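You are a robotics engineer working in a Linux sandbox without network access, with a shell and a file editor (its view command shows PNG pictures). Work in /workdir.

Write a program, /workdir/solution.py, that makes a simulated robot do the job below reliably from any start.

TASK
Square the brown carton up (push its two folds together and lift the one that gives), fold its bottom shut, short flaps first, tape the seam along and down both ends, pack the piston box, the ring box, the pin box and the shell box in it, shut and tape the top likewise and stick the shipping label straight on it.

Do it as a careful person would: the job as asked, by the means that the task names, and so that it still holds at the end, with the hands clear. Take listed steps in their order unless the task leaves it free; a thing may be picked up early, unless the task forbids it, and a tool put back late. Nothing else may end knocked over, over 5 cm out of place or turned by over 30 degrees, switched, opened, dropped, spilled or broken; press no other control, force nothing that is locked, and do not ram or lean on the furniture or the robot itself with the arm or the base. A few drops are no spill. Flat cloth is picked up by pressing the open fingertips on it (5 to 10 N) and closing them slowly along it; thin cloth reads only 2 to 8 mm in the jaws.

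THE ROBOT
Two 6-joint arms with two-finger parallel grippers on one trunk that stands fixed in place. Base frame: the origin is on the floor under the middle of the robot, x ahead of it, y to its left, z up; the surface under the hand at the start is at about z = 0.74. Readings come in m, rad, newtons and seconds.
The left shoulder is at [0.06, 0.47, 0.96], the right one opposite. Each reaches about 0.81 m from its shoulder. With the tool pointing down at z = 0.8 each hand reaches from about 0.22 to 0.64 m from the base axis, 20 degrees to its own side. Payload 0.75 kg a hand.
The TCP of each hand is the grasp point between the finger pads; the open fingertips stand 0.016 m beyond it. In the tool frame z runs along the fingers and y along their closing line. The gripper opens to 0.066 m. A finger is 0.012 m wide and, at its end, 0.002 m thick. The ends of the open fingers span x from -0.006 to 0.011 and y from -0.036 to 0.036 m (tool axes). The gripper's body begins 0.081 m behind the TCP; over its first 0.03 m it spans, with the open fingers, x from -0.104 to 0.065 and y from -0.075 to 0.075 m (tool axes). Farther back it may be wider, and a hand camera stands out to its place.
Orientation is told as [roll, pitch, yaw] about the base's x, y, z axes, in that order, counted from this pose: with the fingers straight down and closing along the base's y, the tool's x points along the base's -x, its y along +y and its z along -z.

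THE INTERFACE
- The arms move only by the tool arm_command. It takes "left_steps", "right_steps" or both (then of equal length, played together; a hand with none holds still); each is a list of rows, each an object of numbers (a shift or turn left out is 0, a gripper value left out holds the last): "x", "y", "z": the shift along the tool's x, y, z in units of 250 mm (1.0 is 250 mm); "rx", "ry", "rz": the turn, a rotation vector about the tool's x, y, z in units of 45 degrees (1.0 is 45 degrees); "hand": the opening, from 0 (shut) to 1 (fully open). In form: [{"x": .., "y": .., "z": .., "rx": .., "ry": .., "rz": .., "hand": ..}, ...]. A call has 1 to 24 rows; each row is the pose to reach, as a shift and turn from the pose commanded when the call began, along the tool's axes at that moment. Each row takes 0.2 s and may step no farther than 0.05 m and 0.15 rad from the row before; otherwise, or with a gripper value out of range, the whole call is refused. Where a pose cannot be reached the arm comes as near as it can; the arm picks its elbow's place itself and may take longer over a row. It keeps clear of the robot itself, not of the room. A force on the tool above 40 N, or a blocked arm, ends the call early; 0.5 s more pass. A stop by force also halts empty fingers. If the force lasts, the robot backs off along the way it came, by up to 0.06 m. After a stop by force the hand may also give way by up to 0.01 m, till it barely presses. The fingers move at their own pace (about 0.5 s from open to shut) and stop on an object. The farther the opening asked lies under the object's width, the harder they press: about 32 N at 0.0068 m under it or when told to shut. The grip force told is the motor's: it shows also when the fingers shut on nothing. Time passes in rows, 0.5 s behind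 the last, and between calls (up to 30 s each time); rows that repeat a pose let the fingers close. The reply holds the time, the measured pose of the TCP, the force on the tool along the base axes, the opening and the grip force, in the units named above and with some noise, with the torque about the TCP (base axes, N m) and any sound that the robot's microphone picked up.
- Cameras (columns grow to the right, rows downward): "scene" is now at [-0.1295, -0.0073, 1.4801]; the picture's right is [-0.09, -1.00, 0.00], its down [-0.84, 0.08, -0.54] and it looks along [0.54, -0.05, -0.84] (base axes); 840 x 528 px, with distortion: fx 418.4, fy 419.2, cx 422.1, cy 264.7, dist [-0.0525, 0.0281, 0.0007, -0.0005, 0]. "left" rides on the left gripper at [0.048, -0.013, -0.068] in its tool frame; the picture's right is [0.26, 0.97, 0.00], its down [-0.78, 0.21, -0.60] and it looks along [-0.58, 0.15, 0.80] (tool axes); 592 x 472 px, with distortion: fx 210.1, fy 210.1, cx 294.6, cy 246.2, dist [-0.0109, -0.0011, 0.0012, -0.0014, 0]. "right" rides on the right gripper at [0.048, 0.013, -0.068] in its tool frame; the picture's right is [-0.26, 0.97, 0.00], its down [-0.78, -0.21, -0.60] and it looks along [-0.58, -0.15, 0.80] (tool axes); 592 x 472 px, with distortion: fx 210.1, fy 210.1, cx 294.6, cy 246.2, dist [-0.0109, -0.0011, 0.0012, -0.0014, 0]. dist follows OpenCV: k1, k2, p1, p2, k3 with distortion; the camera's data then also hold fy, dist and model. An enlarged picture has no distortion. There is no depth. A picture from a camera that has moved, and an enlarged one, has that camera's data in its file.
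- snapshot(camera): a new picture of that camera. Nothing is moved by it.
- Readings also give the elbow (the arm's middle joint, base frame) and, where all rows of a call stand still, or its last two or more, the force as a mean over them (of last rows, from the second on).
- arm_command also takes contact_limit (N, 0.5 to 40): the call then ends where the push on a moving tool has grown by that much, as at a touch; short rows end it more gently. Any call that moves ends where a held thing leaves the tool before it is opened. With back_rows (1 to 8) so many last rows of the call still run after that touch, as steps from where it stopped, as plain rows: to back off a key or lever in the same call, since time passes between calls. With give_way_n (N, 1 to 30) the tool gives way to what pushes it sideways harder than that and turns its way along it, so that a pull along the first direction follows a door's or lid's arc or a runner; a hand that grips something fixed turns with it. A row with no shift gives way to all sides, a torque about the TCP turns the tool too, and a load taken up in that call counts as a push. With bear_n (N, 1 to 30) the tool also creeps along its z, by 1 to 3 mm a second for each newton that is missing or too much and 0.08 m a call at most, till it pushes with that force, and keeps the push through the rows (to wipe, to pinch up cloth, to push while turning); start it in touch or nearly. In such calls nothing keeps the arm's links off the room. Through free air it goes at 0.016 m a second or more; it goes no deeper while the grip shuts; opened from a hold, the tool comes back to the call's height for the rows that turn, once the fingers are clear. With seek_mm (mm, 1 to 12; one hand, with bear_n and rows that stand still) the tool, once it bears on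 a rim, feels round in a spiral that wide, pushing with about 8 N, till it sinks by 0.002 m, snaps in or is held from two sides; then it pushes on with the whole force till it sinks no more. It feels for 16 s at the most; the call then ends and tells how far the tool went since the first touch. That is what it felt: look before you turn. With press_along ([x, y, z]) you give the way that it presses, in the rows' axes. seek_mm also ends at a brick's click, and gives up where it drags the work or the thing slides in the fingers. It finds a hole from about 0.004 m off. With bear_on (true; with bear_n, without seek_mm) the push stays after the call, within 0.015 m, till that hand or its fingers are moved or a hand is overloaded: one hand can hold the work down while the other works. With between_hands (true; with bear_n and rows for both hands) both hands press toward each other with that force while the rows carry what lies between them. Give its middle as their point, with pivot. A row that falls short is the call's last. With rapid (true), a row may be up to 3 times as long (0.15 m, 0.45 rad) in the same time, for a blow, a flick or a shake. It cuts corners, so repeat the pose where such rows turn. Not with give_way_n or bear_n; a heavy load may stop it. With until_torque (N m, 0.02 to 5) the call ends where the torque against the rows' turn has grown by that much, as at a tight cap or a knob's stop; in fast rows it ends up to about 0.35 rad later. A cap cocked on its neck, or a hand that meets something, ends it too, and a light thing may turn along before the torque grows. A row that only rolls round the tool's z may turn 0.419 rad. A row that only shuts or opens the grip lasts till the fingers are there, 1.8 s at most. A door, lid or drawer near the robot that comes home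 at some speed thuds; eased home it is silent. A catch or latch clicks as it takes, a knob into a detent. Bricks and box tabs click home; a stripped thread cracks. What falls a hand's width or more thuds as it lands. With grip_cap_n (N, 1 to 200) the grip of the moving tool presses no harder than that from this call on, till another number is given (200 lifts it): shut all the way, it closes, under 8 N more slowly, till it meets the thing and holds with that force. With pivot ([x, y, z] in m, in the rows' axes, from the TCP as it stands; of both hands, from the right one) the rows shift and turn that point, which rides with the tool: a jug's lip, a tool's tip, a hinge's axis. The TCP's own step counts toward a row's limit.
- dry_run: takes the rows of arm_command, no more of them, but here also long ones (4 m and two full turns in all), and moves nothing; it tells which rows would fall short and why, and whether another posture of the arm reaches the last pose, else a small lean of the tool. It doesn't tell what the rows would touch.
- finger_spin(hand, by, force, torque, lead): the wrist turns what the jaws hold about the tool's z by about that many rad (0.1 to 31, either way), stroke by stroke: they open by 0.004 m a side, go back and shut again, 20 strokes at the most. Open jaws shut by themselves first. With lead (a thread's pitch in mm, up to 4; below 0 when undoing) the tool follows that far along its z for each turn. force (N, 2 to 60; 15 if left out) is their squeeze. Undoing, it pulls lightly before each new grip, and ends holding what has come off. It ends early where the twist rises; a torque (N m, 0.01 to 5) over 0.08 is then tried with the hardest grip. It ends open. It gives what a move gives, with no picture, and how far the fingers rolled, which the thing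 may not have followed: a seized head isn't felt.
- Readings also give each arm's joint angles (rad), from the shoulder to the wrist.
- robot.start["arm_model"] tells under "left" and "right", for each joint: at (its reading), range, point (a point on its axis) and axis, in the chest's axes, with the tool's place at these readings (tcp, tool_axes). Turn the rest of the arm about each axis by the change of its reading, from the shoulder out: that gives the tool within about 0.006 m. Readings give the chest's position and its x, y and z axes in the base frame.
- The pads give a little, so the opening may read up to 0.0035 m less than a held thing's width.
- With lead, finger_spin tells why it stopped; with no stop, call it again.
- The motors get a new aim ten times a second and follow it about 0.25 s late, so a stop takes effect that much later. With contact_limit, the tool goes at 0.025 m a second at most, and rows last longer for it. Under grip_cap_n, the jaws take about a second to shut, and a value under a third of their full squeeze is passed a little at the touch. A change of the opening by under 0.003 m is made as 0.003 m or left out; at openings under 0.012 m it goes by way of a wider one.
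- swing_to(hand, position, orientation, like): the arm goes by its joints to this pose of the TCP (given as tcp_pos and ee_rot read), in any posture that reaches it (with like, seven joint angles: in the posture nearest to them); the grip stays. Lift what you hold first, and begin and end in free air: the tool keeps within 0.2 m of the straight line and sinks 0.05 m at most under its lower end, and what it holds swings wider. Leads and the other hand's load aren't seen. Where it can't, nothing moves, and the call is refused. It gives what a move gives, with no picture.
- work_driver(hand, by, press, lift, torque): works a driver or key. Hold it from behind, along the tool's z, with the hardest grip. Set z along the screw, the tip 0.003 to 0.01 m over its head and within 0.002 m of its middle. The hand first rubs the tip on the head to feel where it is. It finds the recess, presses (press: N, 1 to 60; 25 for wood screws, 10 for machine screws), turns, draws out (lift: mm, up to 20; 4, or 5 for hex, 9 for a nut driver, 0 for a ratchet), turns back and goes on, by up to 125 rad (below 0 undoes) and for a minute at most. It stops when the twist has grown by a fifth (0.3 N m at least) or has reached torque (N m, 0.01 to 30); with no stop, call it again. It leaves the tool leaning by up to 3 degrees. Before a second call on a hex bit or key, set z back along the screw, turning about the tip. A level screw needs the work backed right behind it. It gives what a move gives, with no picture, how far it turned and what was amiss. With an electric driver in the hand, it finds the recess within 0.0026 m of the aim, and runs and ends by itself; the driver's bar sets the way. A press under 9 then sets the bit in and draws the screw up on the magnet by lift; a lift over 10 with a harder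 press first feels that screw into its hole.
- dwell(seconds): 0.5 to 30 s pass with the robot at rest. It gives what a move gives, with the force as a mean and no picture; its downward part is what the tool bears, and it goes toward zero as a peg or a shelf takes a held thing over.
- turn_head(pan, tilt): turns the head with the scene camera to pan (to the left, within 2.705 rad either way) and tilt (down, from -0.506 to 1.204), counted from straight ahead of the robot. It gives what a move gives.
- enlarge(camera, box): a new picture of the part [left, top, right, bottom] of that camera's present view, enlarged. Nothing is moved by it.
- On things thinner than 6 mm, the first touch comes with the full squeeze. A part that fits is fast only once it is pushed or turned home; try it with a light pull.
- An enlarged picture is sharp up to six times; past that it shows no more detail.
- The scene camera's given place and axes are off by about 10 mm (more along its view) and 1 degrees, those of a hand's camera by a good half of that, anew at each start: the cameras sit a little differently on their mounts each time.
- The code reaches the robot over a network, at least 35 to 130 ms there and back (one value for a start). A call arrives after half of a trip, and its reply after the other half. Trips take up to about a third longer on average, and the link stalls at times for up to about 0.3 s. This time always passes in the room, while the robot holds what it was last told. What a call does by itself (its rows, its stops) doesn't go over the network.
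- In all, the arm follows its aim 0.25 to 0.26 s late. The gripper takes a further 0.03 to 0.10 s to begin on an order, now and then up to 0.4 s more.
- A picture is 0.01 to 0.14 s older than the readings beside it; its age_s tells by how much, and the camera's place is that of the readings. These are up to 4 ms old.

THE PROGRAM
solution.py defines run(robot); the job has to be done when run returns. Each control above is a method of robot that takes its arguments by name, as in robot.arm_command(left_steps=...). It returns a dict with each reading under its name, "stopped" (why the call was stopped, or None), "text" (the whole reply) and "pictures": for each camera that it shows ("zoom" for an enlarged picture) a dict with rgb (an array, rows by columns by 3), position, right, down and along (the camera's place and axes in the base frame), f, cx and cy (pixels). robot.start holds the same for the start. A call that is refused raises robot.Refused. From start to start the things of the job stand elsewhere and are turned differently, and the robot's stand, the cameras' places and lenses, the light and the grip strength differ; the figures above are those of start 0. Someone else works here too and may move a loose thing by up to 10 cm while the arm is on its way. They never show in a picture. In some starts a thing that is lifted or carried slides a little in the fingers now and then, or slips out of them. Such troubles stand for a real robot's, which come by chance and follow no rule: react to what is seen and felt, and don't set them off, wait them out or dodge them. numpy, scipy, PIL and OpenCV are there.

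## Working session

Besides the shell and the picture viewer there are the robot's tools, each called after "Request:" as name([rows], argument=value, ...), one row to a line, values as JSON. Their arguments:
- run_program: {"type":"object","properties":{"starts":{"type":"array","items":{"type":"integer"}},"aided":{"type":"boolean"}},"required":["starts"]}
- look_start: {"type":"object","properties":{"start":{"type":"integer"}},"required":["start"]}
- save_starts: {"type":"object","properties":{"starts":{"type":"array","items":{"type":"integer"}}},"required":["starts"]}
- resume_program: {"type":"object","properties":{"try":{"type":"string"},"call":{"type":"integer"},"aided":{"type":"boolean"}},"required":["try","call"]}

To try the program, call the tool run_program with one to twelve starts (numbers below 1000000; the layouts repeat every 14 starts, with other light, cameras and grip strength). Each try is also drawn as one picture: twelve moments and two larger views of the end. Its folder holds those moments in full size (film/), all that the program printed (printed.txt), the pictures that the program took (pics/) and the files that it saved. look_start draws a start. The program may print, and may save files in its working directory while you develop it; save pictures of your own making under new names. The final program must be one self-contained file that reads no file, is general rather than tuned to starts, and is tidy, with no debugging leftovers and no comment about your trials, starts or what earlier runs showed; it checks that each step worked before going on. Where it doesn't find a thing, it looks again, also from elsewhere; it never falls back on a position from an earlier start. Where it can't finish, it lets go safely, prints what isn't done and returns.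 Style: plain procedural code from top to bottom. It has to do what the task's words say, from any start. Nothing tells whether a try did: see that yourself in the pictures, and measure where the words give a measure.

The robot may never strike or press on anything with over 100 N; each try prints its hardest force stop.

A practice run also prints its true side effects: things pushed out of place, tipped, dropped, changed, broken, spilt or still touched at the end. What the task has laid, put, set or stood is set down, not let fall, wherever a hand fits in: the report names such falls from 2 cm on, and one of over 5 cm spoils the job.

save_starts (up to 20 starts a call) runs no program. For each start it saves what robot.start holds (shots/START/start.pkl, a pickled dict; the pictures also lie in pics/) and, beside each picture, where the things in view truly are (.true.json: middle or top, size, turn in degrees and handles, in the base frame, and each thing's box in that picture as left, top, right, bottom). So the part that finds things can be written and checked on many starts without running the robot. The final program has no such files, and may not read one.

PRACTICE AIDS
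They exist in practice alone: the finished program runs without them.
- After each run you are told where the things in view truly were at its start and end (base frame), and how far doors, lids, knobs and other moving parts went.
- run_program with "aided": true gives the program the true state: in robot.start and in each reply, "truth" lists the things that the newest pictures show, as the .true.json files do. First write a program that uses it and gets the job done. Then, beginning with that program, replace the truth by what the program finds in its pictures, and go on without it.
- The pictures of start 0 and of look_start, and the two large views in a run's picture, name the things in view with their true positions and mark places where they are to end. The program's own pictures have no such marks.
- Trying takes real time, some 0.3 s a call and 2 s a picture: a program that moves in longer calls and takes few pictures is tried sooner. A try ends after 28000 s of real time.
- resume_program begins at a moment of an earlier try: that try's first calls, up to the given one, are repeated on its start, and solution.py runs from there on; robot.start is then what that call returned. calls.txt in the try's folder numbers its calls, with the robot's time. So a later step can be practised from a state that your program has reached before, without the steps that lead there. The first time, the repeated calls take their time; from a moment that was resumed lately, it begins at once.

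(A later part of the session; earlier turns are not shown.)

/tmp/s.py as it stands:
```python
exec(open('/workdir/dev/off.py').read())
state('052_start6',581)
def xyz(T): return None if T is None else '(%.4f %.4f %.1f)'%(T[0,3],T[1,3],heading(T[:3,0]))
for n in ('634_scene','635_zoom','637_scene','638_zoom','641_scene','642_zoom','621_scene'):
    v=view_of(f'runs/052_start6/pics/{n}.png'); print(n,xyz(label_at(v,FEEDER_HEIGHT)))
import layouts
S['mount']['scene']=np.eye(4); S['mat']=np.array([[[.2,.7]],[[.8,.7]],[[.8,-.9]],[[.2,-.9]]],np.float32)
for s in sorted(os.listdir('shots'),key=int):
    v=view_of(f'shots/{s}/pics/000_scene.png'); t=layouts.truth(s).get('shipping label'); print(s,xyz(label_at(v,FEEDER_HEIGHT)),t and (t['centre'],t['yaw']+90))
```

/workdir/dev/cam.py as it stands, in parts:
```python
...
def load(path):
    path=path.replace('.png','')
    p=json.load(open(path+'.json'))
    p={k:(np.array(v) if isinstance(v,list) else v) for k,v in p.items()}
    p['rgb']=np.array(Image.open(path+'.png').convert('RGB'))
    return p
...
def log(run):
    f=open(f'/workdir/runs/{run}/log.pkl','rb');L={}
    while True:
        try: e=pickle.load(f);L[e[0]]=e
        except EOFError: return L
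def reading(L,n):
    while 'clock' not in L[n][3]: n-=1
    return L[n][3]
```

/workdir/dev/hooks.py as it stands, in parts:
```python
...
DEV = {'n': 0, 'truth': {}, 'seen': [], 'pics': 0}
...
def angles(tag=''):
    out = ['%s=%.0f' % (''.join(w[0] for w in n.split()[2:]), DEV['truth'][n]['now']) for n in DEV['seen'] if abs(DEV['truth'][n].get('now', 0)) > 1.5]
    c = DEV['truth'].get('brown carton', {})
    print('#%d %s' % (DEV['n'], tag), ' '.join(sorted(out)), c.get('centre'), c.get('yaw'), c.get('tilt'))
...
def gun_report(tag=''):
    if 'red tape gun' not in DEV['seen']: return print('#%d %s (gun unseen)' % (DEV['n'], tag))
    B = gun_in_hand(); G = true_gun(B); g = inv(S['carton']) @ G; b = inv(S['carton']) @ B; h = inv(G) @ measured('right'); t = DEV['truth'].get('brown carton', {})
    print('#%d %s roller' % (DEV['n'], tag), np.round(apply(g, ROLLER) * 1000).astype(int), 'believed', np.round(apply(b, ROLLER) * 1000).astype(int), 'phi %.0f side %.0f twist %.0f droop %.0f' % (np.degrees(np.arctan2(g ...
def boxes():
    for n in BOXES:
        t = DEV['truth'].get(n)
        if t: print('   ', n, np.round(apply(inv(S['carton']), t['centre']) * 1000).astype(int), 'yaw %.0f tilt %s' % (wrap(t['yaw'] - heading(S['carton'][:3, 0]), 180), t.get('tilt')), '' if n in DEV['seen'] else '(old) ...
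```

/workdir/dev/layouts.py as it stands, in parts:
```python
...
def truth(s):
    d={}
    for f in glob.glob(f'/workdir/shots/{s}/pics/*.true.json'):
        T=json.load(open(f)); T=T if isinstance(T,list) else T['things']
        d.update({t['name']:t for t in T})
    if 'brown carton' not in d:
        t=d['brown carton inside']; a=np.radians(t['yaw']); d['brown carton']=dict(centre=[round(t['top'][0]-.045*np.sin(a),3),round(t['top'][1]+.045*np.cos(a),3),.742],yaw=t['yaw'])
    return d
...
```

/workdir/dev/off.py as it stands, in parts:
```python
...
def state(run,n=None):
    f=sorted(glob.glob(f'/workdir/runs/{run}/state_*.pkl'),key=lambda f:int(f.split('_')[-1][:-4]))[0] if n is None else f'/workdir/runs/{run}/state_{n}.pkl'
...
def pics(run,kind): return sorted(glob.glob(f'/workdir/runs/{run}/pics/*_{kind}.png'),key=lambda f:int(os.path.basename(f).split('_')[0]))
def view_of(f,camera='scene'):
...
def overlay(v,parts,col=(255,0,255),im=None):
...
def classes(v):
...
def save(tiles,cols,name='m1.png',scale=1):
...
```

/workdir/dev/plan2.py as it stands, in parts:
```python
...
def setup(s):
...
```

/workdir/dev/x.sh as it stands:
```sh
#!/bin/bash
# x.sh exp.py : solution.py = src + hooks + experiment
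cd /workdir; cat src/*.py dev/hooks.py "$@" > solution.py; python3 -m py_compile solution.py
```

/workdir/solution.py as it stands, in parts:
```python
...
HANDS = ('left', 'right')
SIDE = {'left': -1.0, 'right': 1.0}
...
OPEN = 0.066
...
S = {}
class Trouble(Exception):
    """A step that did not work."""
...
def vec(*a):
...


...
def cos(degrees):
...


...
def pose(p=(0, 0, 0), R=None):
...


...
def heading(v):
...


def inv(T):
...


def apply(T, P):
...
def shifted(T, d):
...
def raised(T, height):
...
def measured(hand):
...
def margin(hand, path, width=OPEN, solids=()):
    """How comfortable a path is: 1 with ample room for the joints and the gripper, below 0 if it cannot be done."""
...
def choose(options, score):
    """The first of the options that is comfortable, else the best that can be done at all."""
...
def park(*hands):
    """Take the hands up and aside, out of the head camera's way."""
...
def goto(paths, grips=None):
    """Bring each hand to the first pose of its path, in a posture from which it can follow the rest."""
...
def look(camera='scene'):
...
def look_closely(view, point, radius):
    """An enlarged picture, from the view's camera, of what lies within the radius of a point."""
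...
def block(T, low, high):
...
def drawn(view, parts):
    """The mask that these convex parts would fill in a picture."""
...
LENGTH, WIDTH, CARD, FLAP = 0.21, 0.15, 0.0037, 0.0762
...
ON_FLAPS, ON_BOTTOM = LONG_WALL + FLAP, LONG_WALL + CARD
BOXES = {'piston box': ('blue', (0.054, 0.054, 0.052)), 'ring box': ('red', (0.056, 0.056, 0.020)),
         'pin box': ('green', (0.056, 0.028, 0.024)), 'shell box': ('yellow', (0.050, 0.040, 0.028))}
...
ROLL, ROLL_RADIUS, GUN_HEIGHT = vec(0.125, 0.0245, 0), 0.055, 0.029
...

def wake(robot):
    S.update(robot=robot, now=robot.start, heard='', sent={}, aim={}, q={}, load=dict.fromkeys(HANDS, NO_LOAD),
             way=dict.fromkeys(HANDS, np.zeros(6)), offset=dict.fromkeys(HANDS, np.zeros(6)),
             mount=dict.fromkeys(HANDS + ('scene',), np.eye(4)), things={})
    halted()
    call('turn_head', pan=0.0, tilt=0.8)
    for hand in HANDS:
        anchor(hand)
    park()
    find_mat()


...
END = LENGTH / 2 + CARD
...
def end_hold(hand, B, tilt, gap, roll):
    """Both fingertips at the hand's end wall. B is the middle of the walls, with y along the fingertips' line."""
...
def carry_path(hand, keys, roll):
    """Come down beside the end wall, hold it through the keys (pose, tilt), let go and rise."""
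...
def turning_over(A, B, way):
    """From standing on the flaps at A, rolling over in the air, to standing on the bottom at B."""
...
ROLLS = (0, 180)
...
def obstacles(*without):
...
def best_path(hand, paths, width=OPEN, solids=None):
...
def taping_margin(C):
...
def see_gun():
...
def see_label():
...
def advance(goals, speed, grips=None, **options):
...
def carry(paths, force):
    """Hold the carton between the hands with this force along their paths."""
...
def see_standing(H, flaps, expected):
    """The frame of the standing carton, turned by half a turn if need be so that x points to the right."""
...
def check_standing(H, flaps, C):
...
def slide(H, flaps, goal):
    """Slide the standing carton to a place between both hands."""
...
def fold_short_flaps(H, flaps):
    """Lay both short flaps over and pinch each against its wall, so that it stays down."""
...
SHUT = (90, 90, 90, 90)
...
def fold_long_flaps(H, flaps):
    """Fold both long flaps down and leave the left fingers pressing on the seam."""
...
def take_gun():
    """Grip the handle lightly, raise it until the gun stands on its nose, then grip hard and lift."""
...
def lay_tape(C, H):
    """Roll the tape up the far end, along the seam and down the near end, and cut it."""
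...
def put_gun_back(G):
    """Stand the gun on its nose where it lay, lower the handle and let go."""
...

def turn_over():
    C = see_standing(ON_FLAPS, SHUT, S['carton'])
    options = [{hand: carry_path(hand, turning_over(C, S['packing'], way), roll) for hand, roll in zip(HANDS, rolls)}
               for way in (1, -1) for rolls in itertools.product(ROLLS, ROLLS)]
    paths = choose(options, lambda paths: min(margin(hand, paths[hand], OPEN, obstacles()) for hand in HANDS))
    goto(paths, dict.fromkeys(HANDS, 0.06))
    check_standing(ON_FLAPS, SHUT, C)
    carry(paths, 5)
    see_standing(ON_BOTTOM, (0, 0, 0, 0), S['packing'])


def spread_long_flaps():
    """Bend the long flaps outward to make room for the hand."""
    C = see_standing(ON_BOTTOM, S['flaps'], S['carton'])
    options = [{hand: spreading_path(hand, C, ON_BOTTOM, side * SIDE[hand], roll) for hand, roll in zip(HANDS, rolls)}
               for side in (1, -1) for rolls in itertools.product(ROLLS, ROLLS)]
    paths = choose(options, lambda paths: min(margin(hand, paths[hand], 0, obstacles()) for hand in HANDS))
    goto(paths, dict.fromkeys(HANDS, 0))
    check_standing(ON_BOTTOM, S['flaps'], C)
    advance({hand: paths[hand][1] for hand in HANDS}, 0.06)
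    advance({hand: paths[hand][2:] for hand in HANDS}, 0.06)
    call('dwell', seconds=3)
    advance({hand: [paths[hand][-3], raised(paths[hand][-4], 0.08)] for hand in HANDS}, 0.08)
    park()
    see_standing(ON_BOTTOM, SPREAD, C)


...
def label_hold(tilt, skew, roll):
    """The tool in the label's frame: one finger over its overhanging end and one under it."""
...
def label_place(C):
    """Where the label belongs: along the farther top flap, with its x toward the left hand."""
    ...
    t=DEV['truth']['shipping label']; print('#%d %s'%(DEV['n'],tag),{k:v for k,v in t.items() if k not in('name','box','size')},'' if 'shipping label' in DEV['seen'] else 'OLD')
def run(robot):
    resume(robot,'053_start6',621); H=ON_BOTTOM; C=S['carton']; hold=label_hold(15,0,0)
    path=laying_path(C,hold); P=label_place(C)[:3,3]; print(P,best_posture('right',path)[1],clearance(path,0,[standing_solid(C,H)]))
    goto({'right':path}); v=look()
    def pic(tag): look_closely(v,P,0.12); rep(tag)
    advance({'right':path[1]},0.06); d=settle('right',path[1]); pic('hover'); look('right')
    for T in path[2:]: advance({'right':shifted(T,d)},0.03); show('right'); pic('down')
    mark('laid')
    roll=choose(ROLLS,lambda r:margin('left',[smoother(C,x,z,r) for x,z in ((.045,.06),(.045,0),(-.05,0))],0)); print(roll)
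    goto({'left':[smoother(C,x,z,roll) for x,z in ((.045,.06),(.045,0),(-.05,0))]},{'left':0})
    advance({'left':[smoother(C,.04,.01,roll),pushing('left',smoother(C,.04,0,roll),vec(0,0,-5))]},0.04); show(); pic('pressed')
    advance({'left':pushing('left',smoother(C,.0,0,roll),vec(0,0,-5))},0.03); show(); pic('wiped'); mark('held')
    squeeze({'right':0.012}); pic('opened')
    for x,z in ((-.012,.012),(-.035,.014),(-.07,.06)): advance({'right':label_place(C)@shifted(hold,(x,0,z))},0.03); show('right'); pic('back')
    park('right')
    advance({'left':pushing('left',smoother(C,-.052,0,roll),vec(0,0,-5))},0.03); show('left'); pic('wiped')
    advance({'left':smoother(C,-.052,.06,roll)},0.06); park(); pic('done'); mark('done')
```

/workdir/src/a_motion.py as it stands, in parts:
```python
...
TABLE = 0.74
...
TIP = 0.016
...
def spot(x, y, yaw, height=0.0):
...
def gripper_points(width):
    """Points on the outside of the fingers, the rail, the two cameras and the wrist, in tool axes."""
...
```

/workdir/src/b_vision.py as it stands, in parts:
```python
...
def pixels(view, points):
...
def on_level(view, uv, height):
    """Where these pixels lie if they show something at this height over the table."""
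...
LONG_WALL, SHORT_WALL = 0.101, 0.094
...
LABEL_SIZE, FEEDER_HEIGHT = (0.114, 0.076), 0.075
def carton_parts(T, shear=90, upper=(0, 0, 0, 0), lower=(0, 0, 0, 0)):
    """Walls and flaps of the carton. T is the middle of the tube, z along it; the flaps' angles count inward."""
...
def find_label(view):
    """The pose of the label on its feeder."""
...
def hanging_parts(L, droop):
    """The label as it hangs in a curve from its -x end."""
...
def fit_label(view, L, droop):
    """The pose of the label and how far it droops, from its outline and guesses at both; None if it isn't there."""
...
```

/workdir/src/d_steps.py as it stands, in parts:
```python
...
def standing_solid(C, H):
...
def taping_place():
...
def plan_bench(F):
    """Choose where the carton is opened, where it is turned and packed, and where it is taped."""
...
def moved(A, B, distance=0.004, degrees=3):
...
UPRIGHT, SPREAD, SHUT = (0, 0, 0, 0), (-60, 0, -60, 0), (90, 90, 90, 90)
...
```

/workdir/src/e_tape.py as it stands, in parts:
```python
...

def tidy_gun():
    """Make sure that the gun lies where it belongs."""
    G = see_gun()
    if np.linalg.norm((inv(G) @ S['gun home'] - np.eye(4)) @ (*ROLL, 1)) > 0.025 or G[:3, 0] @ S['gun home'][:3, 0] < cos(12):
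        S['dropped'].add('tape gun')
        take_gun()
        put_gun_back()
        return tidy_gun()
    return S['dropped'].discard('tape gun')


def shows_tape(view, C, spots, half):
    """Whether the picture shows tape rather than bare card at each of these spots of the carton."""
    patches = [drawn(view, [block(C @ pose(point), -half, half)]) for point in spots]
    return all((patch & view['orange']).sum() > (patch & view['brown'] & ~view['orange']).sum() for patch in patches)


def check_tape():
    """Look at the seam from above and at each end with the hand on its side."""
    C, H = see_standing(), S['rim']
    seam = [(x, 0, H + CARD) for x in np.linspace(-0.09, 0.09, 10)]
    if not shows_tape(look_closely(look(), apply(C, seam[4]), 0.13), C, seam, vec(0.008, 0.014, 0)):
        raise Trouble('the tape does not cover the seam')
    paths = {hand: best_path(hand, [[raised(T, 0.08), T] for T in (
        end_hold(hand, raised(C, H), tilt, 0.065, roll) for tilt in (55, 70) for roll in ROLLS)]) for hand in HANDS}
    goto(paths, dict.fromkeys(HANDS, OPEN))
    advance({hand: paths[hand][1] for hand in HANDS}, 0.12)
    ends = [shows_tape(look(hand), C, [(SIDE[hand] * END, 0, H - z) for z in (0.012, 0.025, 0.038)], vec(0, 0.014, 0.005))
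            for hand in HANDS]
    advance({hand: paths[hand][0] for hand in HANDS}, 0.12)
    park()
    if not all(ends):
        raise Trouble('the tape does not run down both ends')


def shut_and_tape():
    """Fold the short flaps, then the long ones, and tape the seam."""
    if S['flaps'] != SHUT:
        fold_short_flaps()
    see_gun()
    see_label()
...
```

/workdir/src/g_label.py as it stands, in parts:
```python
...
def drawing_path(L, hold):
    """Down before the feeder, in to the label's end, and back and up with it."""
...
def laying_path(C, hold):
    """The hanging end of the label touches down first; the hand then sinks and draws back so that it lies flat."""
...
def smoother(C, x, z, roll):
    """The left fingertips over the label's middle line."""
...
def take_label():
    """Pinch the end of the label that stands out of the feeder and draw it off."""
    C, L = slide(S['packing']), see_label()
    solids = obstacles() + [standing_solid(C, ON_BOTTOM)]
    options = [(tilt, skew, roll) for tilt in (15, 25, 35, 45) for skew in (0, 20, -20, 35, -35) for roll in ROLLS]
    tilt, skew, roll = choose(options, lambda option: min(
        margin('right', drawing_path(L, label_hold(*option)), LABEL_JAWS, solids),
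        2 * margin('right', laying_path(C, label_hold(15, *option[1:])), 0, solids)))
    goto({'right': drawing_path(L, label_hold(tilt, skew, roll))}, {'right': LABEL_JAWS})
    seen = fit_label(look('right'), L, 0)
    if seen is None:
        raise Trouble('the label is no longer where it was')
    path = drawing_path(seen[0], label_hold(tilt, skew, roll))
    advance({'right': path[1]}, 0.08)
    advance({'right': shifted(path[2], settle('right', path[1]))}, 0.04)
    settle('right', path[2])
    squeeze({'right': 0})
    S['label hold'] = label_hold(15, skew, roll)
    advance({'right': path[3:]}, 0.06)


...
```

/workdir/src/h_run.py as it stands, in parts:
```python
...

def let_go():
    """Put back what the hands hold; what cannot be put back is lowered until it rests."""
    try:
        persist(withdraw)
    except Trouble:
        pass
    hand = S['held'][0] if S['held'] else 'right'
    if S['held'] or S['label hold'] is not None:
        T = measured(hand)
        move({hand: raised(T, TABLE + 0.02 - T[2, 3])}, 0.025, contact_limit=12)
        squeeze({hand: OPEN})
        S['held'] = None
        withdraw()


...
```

```bash
cd /workdir; cat > dev/ed.py <<'EOF'
def sub(f, a, b, n=1):
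    s=open(f).read(); assert s.count(a)>=1, (f,a); 
    if n==1: assert s.count(a)==1,(f,a,s.count(a))
    open(f,'w').write(s.replace(a,b))
def between(f,a,b,new):
    s=open(f).read(); i=s.index(a); j=s.index(b,i) if b else len(s); open(f,'w').write(s[:i]+new+s[j:])
A,B,C,D,E,F,G,R=['/workdir/src/%s.py'%n for n in 'a_motion b_vision c_paths d_steps e_tape f_pack g_label h_run'.split()]
EOF
python3 - <<'EOF'
exec(open('/workdir/dev/ed.py').read())
between(E,'def tidy_gun():',None,'''def tidy_gun():
    """Make sure that the gun lies where it belongs."""
    for _ in range(3):
        G, home = see_gun(), S['gun home']
        if np.linalg.norm(apply(G, ROLL) - apply(home, ROLL)) < 0.025 and G[:3, 0] @ home[:3, 0] > cos(12):
            S['dropped'].discard('tape gun')
            return
        S['dropped'].add('tape gun')
        take_gun()
        put_gun_back()
    raise Trouble('the tape gun does not come to lie at its place')


def taped_share(view, C, spots, half):
    """The share of these spots of the carton at which the picture shows tape rather than bare card."""
    patches = [drawn(view, [block(C @ pose(point), -half, half)]) for point in spots]
    return np.mean([(patch & view['orange']).sum() > (patch & view['brown'] & ~view['orange']).sum() for patch in patches])


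def seam_share(C, H):
    seam = [(x, 0, H + CARD) for x in np.linspace(-0.09, 0.09, 10)]
    return taped_share(look_closely(look(), apply(C, seam[4]), 0.13), C, seam, vec(0.008, 0.014, 0))


def well_taped():
    """Look at the seam from above and at each end with the hand on its side."""
    C, H = see_standing(), S['rim']
    if seam_share(C, H) < 1:
        return False
    paths = {hand: best_path(hand, [[raised(T, 0.08), T] for T in (
        end_hold(hand, raised(C, H), tilt, 0.065, roll) for tilt in (55, 70) for roll in ROLLS)]) for hand in HANDS}
    goto(paths, dict.fromkeys(HANDS, OPEN))
    advance({hand: paths[hand][1] for hand in HANDS}, 0.12)
    ends = [taped_share(look(hand), C, [(SIDE[hand] * END, 0, H - z) for z in (0.012, 0.025, 0.038)], vec(0, 0.014, 0.005))
            for hand in HANDS]
    advance({hand: paths[hand][0] for hand in HANDS}, 0.12)
    park()
    return min(ends) == 1


def shut_and_tape():
    """Fold the short flaps, then the long ones, and tape the seam."""
    if S['flaps'] != SHUT:
        fold_short_flaps()
    elif well_taped():
        return
    see_gun()
    see_label()
    if taping_margin(S['taping']) < 0.3:
        S['taping'] = taping_place()
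    fold_long_flaps(slide(S['taping']), S['rim'])
    take_gun()
    check_standing()
    lay_tape(S['carton'], S['rim'])
    put_gun_back()
    if not well_taped():
        raise Trouble('the tape does not run all along the seam and down both ends')
''')
between(F,'def turn_over():','def spread_long_flaps','''def bottom_is_up():
    return seam_share(see_standing(), ON_FLAPS) > 0.5


def turn_over():
    """Roll the carton over between the hands, so that it stands on its taped bottom."""
    if bottom_is_up():
        S.update(rim=ON_FLAPS, flaps=SHUT)
        C = slide(S['packing'])
        options = [{hand: carry_path(hand, turning_over(C, S['packing'], way), roll) for hand, roll in zip(HANDS, rolls)}
                   for way in (1, -1) for rolls in itertools.product(ROLLS, ROLLS)]
        paths = choose(options, lambda paths: min(margin(hand, paths[hand], OPEN, obstacles()) for hand in HANDS))
        goto(paths, dict.fromkeys(HANDS, 0.06))
        check_standing()
        S.update(rim=ON_BOTTOM, flaps=UPRIGHT)
        carry(paths, 5)
        if bottom_is_up():
            raise Trouble('the carton did not turn over')


''')
between(R,'def run(robot):','    wake(robot)','''def run(robot):
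    steps = list(STEPS)
''')
sub(R,'''def let_go():''','''STEPS = [('find the carton', calibrate), ('make room', clear_bench), ('square the carton up', square_up),
         ('stand it on its top', stand_up), ('shut and tape the bottom', shut_and_tape),
         ('put the tape gun down', tidy_gun), ('turn the carton over', turn_over), ('open its top', spread_long_flaps),
         *[('pack the ' + name, pack_box, name) for name in BOXES],
         ('shut and tape the top', shut_and_tape), ('put the tape gun back', tidy_gun),
         ('stick the label on', lay_label), ('check the label', check_label)]


def let_go():''')
import re
s=open(E).read(); s=re.sub(r"    gun_report\(.*\)\n","",s); open(E,'w').write(s)
EOF
cat >> dev/hooks.py <<'EOF'
def mark(tag=''):
    keep = {k: ({a: b for a, b in v.items() if a != 'pictures'} if k == 'now' else v) for k, v in S.items() if k != 'robot'}
    if keep.get('held'): keep['held'] = (keep['held'][0], keep['held'][1].__name__, *keep['held'][2:])
    pickle.dump((keep, DEV), open('state_%d.pkl' % DEV['n'], 'wb')); print('MARK', DEV['n'], tag, 't=%.0f' % S['now']['clock'])
def resume(robot, run, n):
    s, d = pickle.load(open('/workdir/runs/%s/state_%d.pkl' % (run, n), 'rb')); S.update(s); DEV.update(d); S['robot'] = robot
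    if S.get('held'): S['held'] = (S['held'][0], globals()[S['held'][1]], *S['held'][2:])
    if 'clock' in robot.start: S['now'] = robot.start
def go_on(run, n, first, last=99):
    """make run() continue a try at step `first`"""
    global wake
    wake = lambda robot: resume(robot, run, n)
    STEPS[:] = STEPS[first:last]
_persist = persist
ALL = [s[1:] for s in STEPS]
def persist(step, *args):
    top = any(s[1] is step for s in STEPS)
    if top: mark(step.__name__ + ' ' + ' '.join(map(str, args)))
    r = _persist(step, *args)
    if top and step.__name__ in ('square_up', 'stand_up', 'shut_and_tape', 'turn_over', 'spread_long_flaps') and DEV['truth']: angles('=')
    if top and step.__name__ == 'clear_bench': print('plan', xyz(S['opening']), xyz(S['packing']), xyz(S['taping']))
    if top and args == ('shell box',) and DEV['truth']: boxes()
    return r
_roll = roll
def roll(C, leg, speed=0.04):
    h = _roll(C, leg, speed)
    if len(leg) > 3 and DEV['truth']: gun_report('leg')
    return h
EOF
: > dev/e0.py; dev/x.sh dev/e0.py; python3 -m pyflakes solution.py 2>/dev/null | head; cat > /tmp/t1.py <<'EOF'
exec(open('/workdir/dev/off.py').read())
L=cam.log('054_start6'); state('054_start6',637); C=S['carton']; hold=label_hold(15,0,0)
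tiles=[]
def at(n):
    S.update(L[n][4]); S['now']=cam.reading(L,n)
for f,n,droop in (('704_zoom',628,30),('706_zoom',631,30),('730_zoom',657,0)):
    at(n); v=view_of('/workdir/runs/054_start6/pics/%s.png'%f)
    G=measured('right')@inv(hold) if droop else shifted(label_place(C),(0,-0.05,0))
    t=time.time(); r=fit_label(v,G,droop); print(f,time.time()-t,None if r is None else (r[0][:3,3],heading(r[0][:3,0]),r[1],G[:3,3],heading(G[:3,0])))
    tiles.append(overlay(v,hanging_parts(*r)) if r else classes(v))
print(pics('053_start6','right'))
L=cam.log('053_start6')
for n in L:
    if L[n][1]=='snapshot' and L[n][2]['camera']=='right': print(n)
save(tiles,3,scale=.7)
EOF
python3 /tmp/t1.py; cat runs/053_start6/printed.txt | cut -c1-200
```

```text
704_zoom 0.03985857963562012 (array([0.399, 0.031, 0.911]), np.float64(88.62617321624866), np.float64(29.928558574917318), array([0.41 , 0.03 , 0.911]), np.float64(89.20467452770858))
706_zoom 0.03540802001953125 (array([0.402, 0.024, 0.895]), np.float64(88.62702356153767), np.float64(21.717658875270978), array([0.41 , 0.029, 0.895]), np.float64(89.37477834382824))
730_zoom 0.032727718353271484 (array([ 0.408, -0.04 ,  0.848]), np.float64(85.76742936642435), np.float64(-0.11978552427456232), array([ 0.407, -0.033,  0.848]), np.float64(89.25252003556737))
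['/workdir/runs/053_start6/pics/670_right.png', '/workdir/runs/053_start6/pics/678_right.png', '/workdir/runs/053_start6/pics/680_right.png', '/workdir/runs/053_start6/pics/684_right.png', '/workdir/runs/053_start6/pics/691_right.png']
600
608
610
614
621
#595 (0.374 0.017 -91)  [0.454, 0.021, 0.792] -90.0 90
MARK 595 slid t=1004
(0.612 -0.314 -0)
#604  {'centre': [0.615, -0.31, 0.815], 'size': [0.076, 0.114, 0.0], 'yaw': -90.0, 'tilt': 0, 'foot_top_z': [0.814, 0.816]} 
(15, 0, 0)
#609  r [ 0.553 -0.318  0.819] lag [1 0 1] [0 0 0] F [-4 -1  4] o 28.1 
MARK 612 at label t=1026
#613  r [ 0.555 -0.317  0.822] lag [-2  0 -3] [0 1 0] F [-16  -4  11] o 1.3 
#614  {'centre': [0.616, -0.31, 0.817], 'size': [0.076, 0.114, 0.0], 'yaw': -90.0, 'tilt': 0, 'foot_top_z': [0.815, 0.819]} 
#615  r [ 0.525 -0.315  0.825] lag [-2 -1  2] [0 0 0] F [ 4  0 -4] o 0.0 
#616  {'centre': [0.586, -0.309, 0.819], 'size': [0.076, 0.114, 0.0], 'yaw': -90.0, 'tilt': 5, 'foot_top_z': [0.813, 0.824]} 
#617  r [ 0.484 -0.315  0.848] lag [ 0 -1  1] [0 0 0] F [ 3  1 -4] o 0.0 
#618  {'centre': [0.543, -0.308, 0.831], 'size': [0.076, 0.114, 0.0], 'yaw': -90.0, 'tilt': 17, 'foot_top_z': [0.815, 0.846]} 
#619  r [ 0.464 -0.317  0.956] lag [0 1 4] [0 0 0] F [ 2  2 -4] o 0.0 
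#620  {'centre': [0.52, -0.31, 0.929], 'size': [0.076, 0.114, 0.0], 'yaw': -90.0, 'tilt': 30, 'foot_top_z': [0.904, 0.955]} 
MARK 621 label taken t=1035
```

View /workdir/m1.png

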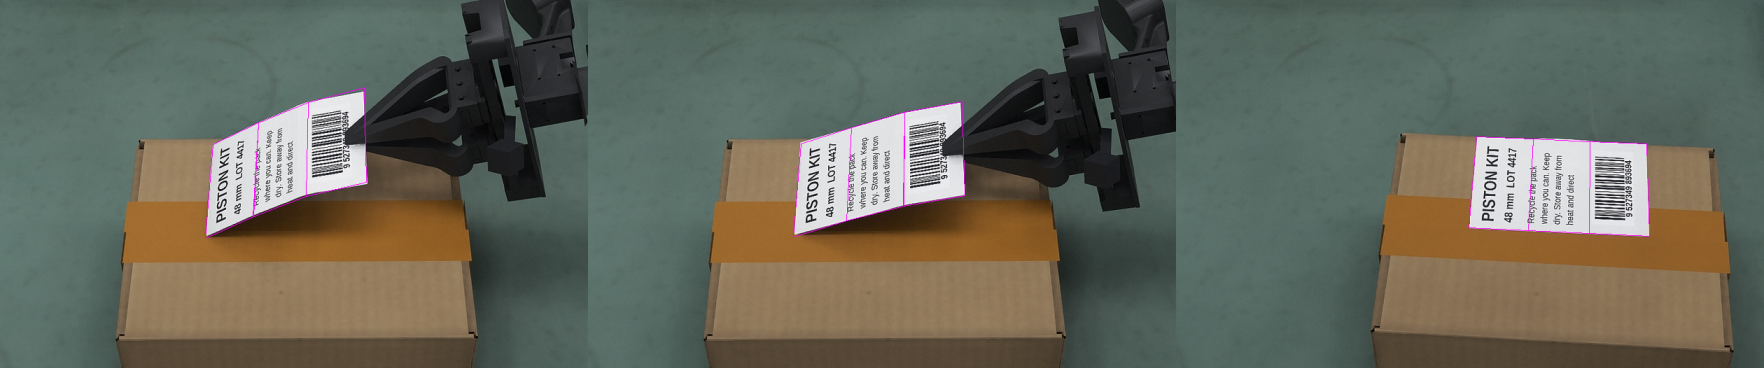

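```bash
cd /workdir; wc -l src/*.py; cat src/h_run.py
```

```text
  396 src/a_motion.py
  549 src/b_vision.py
  145 src/c_paths.py
  460 src/d_steps.py
  232 src/e_tape.py
  103 src/f_pack.py
   98 src/g_label.py
   41 src/h_run.py
 2024 total


# ---------------------------------------------------------------- the job

STEPS = [('find the carton', calibrate), ('make room', clear_bench), ('square the carton up', square_up),
         ('stand it on its top', stand_up), ('shut and tape the bottom', shut_and_tape),
         ('put the tape gun down', tidy_gun), ('turn the carton over', turn_over), ('open its top', spread_long_flaps),
         *[('pack the ' + name, pack_box, name) for name in BOXES],
         ('shut and tape the top', shut_and_tape), ('put the tape gun back', tidy_gun),
         ('stick the label on', lay_label), ('check the label', check_label)]


def let_go():
    """Put back what the hands hold; what cannot be put back is lowered until it rests."""
    try:
        persist(withdraw)
    except Trouble:
        pass
    hand = S['held'][0] if S['held'] else 'right'
    if S['held'] or S['label hold'] is not None:
        T = measured(hand)
        move({hand: raised(T, TABLE + 0.02 - T[2, 3])}, 0.025, contact_limit=12)
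        squeeze({hand: OPEN})
        S['held'] = None
        withdraw()


def run(robot):
    steps = list(STEPS)
    wake(robot)
    try:
        while steps:
            persist(*steps[0][1:])
            steps.pop(0)
        print('The carton is packed, taped and labelled.')
    except Trouble:
        print('Not done: %s.' % ', '.join(step[0] for step in steps))
        try:
            let_go()
        except Trouble as trouble:
            print('Letting go: %s' % trouble)
```

```bash
cd /workdir; cat > /tmp/t1.py <<'EOF'
exec(open('/workdir/dev/off.py').read())
L=cam.log('054_start6'); state('054_start6',637); C=S['carton']; hold=label_hold(15,0,0)
def at(n):
    S.update(L[n][4]); S['now']=cam.reading(L,n)
at(628); v=view_of('/workdir/runs/054_start6/pics/704_zoom.png')
print(v['pose'][:3,3], S['mount']['scene'][:3,3], v['K'])
G=measured('right')@inv(hold); r=fit_label(v,G,30)
P=np.vstack(hanging_parts(*r)); print(P[[0,2,20,22]]); uv=pixels(v,P[[0,2,20,22]]); print(uv)
print(on_level(v,uv[:2],0.913-TABLE)); print(on_level(v,uv[2:],0.862-TABLE))
print('tip',apply(measured('right'),(0.004,0,TIP)),pixels(v,[apply(measured('right'),(0.004,0,TIP))]))
print(pixels(v,block(C,(-.105,-.075,ON_BOTTOM),(.105,.075,ON_BOTTOM))[::2]), C[:3,3])
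im=overlay(v,carton_parts(raised(C,ON_BOTTOM-LONG_WALL/2),90,SHUT,SHUT))
for p in pixels(v,apply(measured('right'),gripper_points(0))): cv2.circle(im,tuple(p.astype(int)),2,(0,255,255),-1)
save([im],1,scale=1.6)
EOF
python3 /tmp/t1.py
```

```text
[-0.112  0.006  1.499] [-0.006 -0.004  0.001] [[1818.5    0.   457.7]
 [   0.  1818.5   77.5]
 [   0.     0.     1. ]]
[[ 0.436 -0.027  0.911]
 [ 0.36  -0.026  0.911]
 [ 0.438  0.072  0.856]
 [ 0.362  0.073  0.856]]
[[520.064 125.677]
 [523.152 260.487]
 [304.56  206.461]
 [292.98  339.841]]
[[ 0.434 -0.027  0.913]
 [ 0.358 -0.025  0.913]]
[[0.433 0.071 0.862]
 [0.358 0.073 0.862]]
tip [ 0.41  -0.013  0.911] [[489.205 170.342]]
[[167.638 479.098]
 [201.95  203.961]
 [673.526 475.889]
 [645.954 201.04 ]] [0.374 0.017 0.74 ]
```

View /workdir/m1.png

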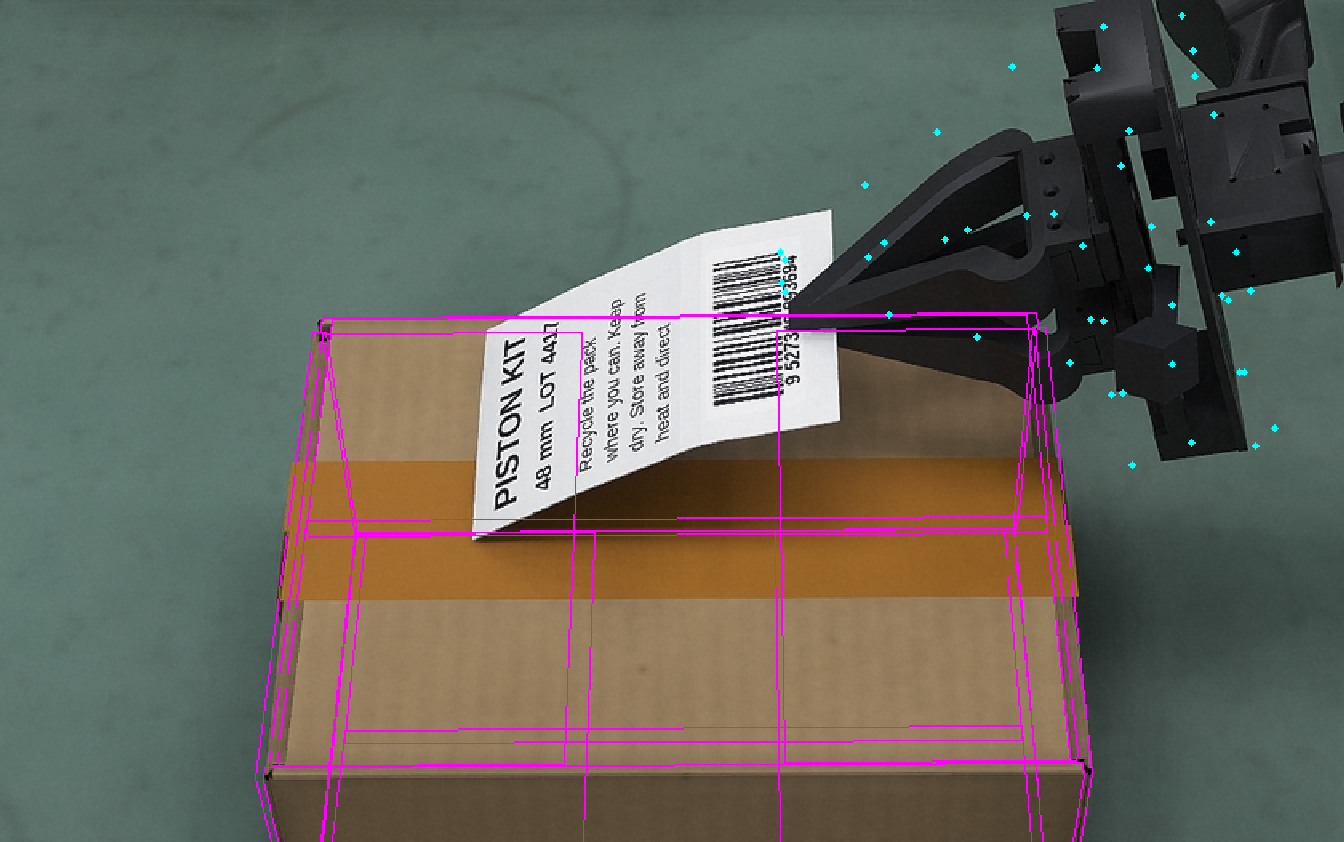

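```bash
cd /workdir; ls runs/054_start6/pics/*.png | xargs -n1 basename | tr '\n' ' '; cat > /tmp/t1.py <<'EOF'
exec(open('/workdir/dev/plan2.py').read().split("if __name__")[0])
L=cam.log('054_start6'); state('054_start6',637); C=S['carton']; hold=label_hold(15,0,0)
def at(n):
    S.update(L[n][4]); S['now']=cam.reading(L,n)
ns=[n for n in L if L[n][1]=='enlarge']
for f,n in list(zip(pics('054_start6','zoom'),ns))[:3]:
    at(n); v=view_of(f); G=measured('right')@inv(hold); r=fit_label(v,G,30); print(f[-14:],n,r[0][:3,3],heading(r[0][:3,0]),r[1],G[:3,3])
L=cam.log('053_start6'); state('053_start6',612)
ns=[n for n in L if L[n][1]=='snapshot' and L[n][2]['camera']=='right']; tiles=[]
for f,n in list(zip(pics('053_start6','right'),ns))[:3]:
    at(n); v=view_of(f,'right'); G=spot(.612,-.314,0,FEEDER_HEIGHT); r=fit_label(v,G,0); print(f[-14:],n,r and (r[0][:3,3],heading(r[0][:3,0]),r[1]))
    tiles.append(overlay(v,hanging_parts(*(r or (G,0)))))
save(tiles,3)
for s in range(14):
    F=setup(s); plan_bench(F); C=S['packing']; t=layouts.truth(s)['shipping label']; Lb=spot(*t['centre'][:2],t['yaw']+90,FEEDER_HEIGHT)
    solids=obstacles(*BOXES)+[standing_solid(C,ON_BOTTOM)]
    options = [(tilt, skew, roll) for tilt in (15, 25, 35, 45) for skew in (0, 20, -20, 35, -35) for roll in ROLLS]
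    sc=lambda option: min(margin('right', drawing_path(Lb, label_hold(*option)), LABEL_JAWS, solids), 2 * margin('right', laying_path(C, label_hold(15, *option[1:])), 0, solids))
    try: o=choose(options,sc); print(s,xyz(Lb),xyz(S['things']['gun'][0][0]),o,'%.2f'%sc(o),[round(margin('left', [smoother(C, x, 0, roll) for x in (0.05, -0.05)], 0),2) for roll in ROLLS])
    except Trouble as e: print(s,xyz(Lb),e)
EOF
python3 /tmp/t1.py
```

```text
694_right.png 698_scene.png 701_zoom.png 702_right.png 704_zoom.png 706_zoom.png 708_zoom.png 710_zoom.png 714_zoom.png 716_zoom.png 718_zoom.png 720_zoom.png 722_zoom.png 724_zoom.png 727_zoom.png 730_zoom.png s/701_zoom.png 628 [0.412 0.031 0.911] 88.80827485475558 27.29904087509123 [0.41  0.03  0.911]
s/704_zoom.png 631 [0.412 0.03  0.895] 89.44206493743535 27.992133694528455 [0.41  0.029 0.895]
s/706_zoom.png 633 [0.411 0.023 0.883] 89.81165470653012 20.29234986503145 [0.411 0.023 0.883]
/670_right.png 600 None
/678_right.png 608 (array([ 0.6  , -0.315,  0.815]), np.float64(0.34872918463358654), np.float64(-1.6084961614624655))
/680_right.png 610 (array([ 0.616, -0.315,  0.816]), np.float64(-0.1459574958468767), np.float64(-0.4395527062574245))
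0 (0.72 -0.37 23) (0.39 -0.52 10) (35, 0, 0) 0.61 [1.0, 1.0]
1 (0.62 -0.34 5) (0.34 -0.47 10) (35, 0, 0) 0.61 [1.0, 1.0]
2 (0.70 -0.32 -27) (0.39 -0.52 10) (15, 0, 0) 0.76 [1.0, 1.0]
3 (0.59 -0.51 -26) (0.24 -0.67 10) (15, 0, 0) 0.76 [1.0, 1.0]
4 (0.71 -0.37 -25) (0.34 -0.57 10) (15, 0, 0) 0.76 [1.0, 1.0]
5 (0.65 -0.43 -14) (0.34 -0.57 10) (15, 0, 0) 0.76 [1.0, 1.0]
6 (0.61 -0.31 0) (0.34 -0.47 10) (15, 0, 0) 0.76 [1.0, 1.0]
7 (0.71 -0.28 2) (0.34 -0.47 10) (15, 0, 0) 0.76 [1.0, 1.0]
8 (0.61 -0.37 -18) (0.34 -0.57 10) (15, 0, 0) 0.76 [1.0, 1.0]
9 (0.72 -0.24 27) (0.34 -0.42 10) (35, 0, 0) 0.61 [1.0, 1.0]
10 (0.64 -0.25 -19) (0.39 -0.47 10) (15, 0, 0) 0.76 [1.0, 1.0]
11 (0.69 -0.21 -1) (0.39 -0.37 10) (15, 0, 0) 0.76 [1.0, 1.0]
12 (0.67 -0.20 14) (0.34 -0.37 10) (35, 0, 0) 0.61 [1.0, 1.0]
13 (0.61 -0.26 0) (0.34 -0.42 10) (15, 0, 0) 0.76 [1.0, 1.0]
```

View /workdir/m1.png

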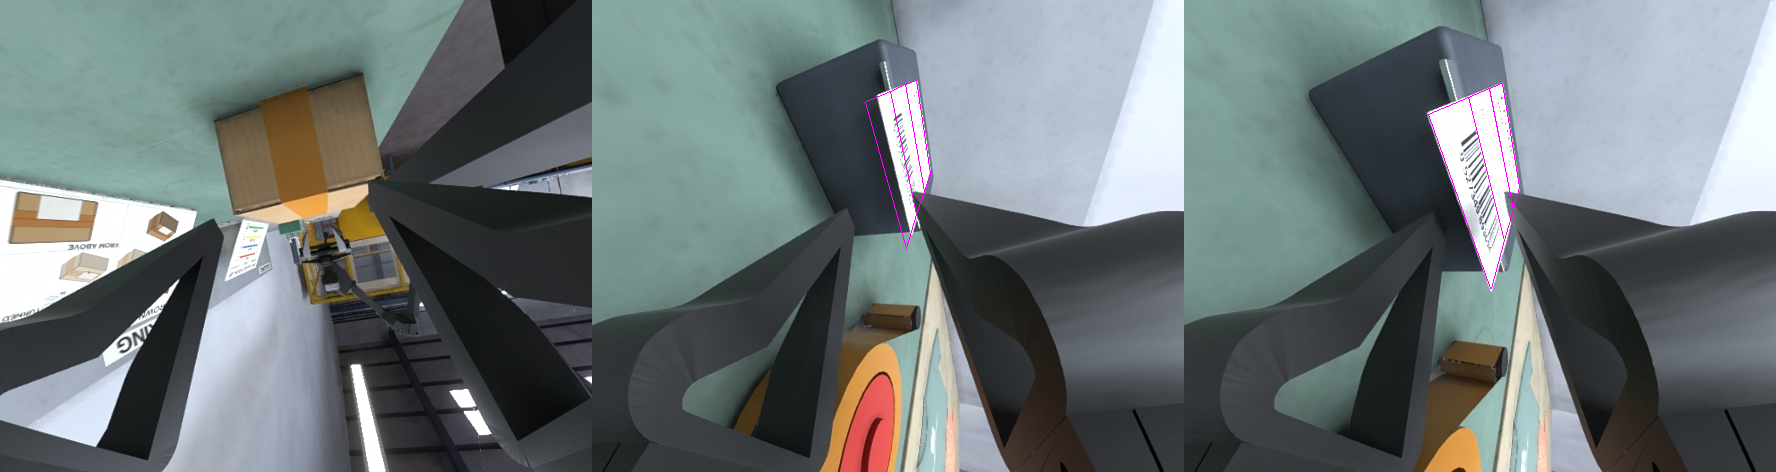

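```bash
cd /workdir; python3 - <<'EOF'
exec(open('/workdir/dev/ed.py').read())
sub(G,'''    goto({'right': drawing_path(L, label_hold(tilt, skew, roll))}, {'right': LABEL_JAWS})
    seen = fit_label(look('right'), L, 0)
    if seen is None:
        raise Trouble('the label is no longer where it was')
    path = drawing_path(seen[0], label_hold(tilt, skew, roll))
''','''    path = drawing_path(L, label_hold(tilt, skew, roll))
    goto({'right': path}, {'right': LABEL_JAWS})
    now = find_label(look())
    if now is not None and moved(now, L, 0.008, 5):
        raise Trouble('the label was moved')
''')
EOF
dev/x.sh dev/e0.py
```

```text
(no output)
```

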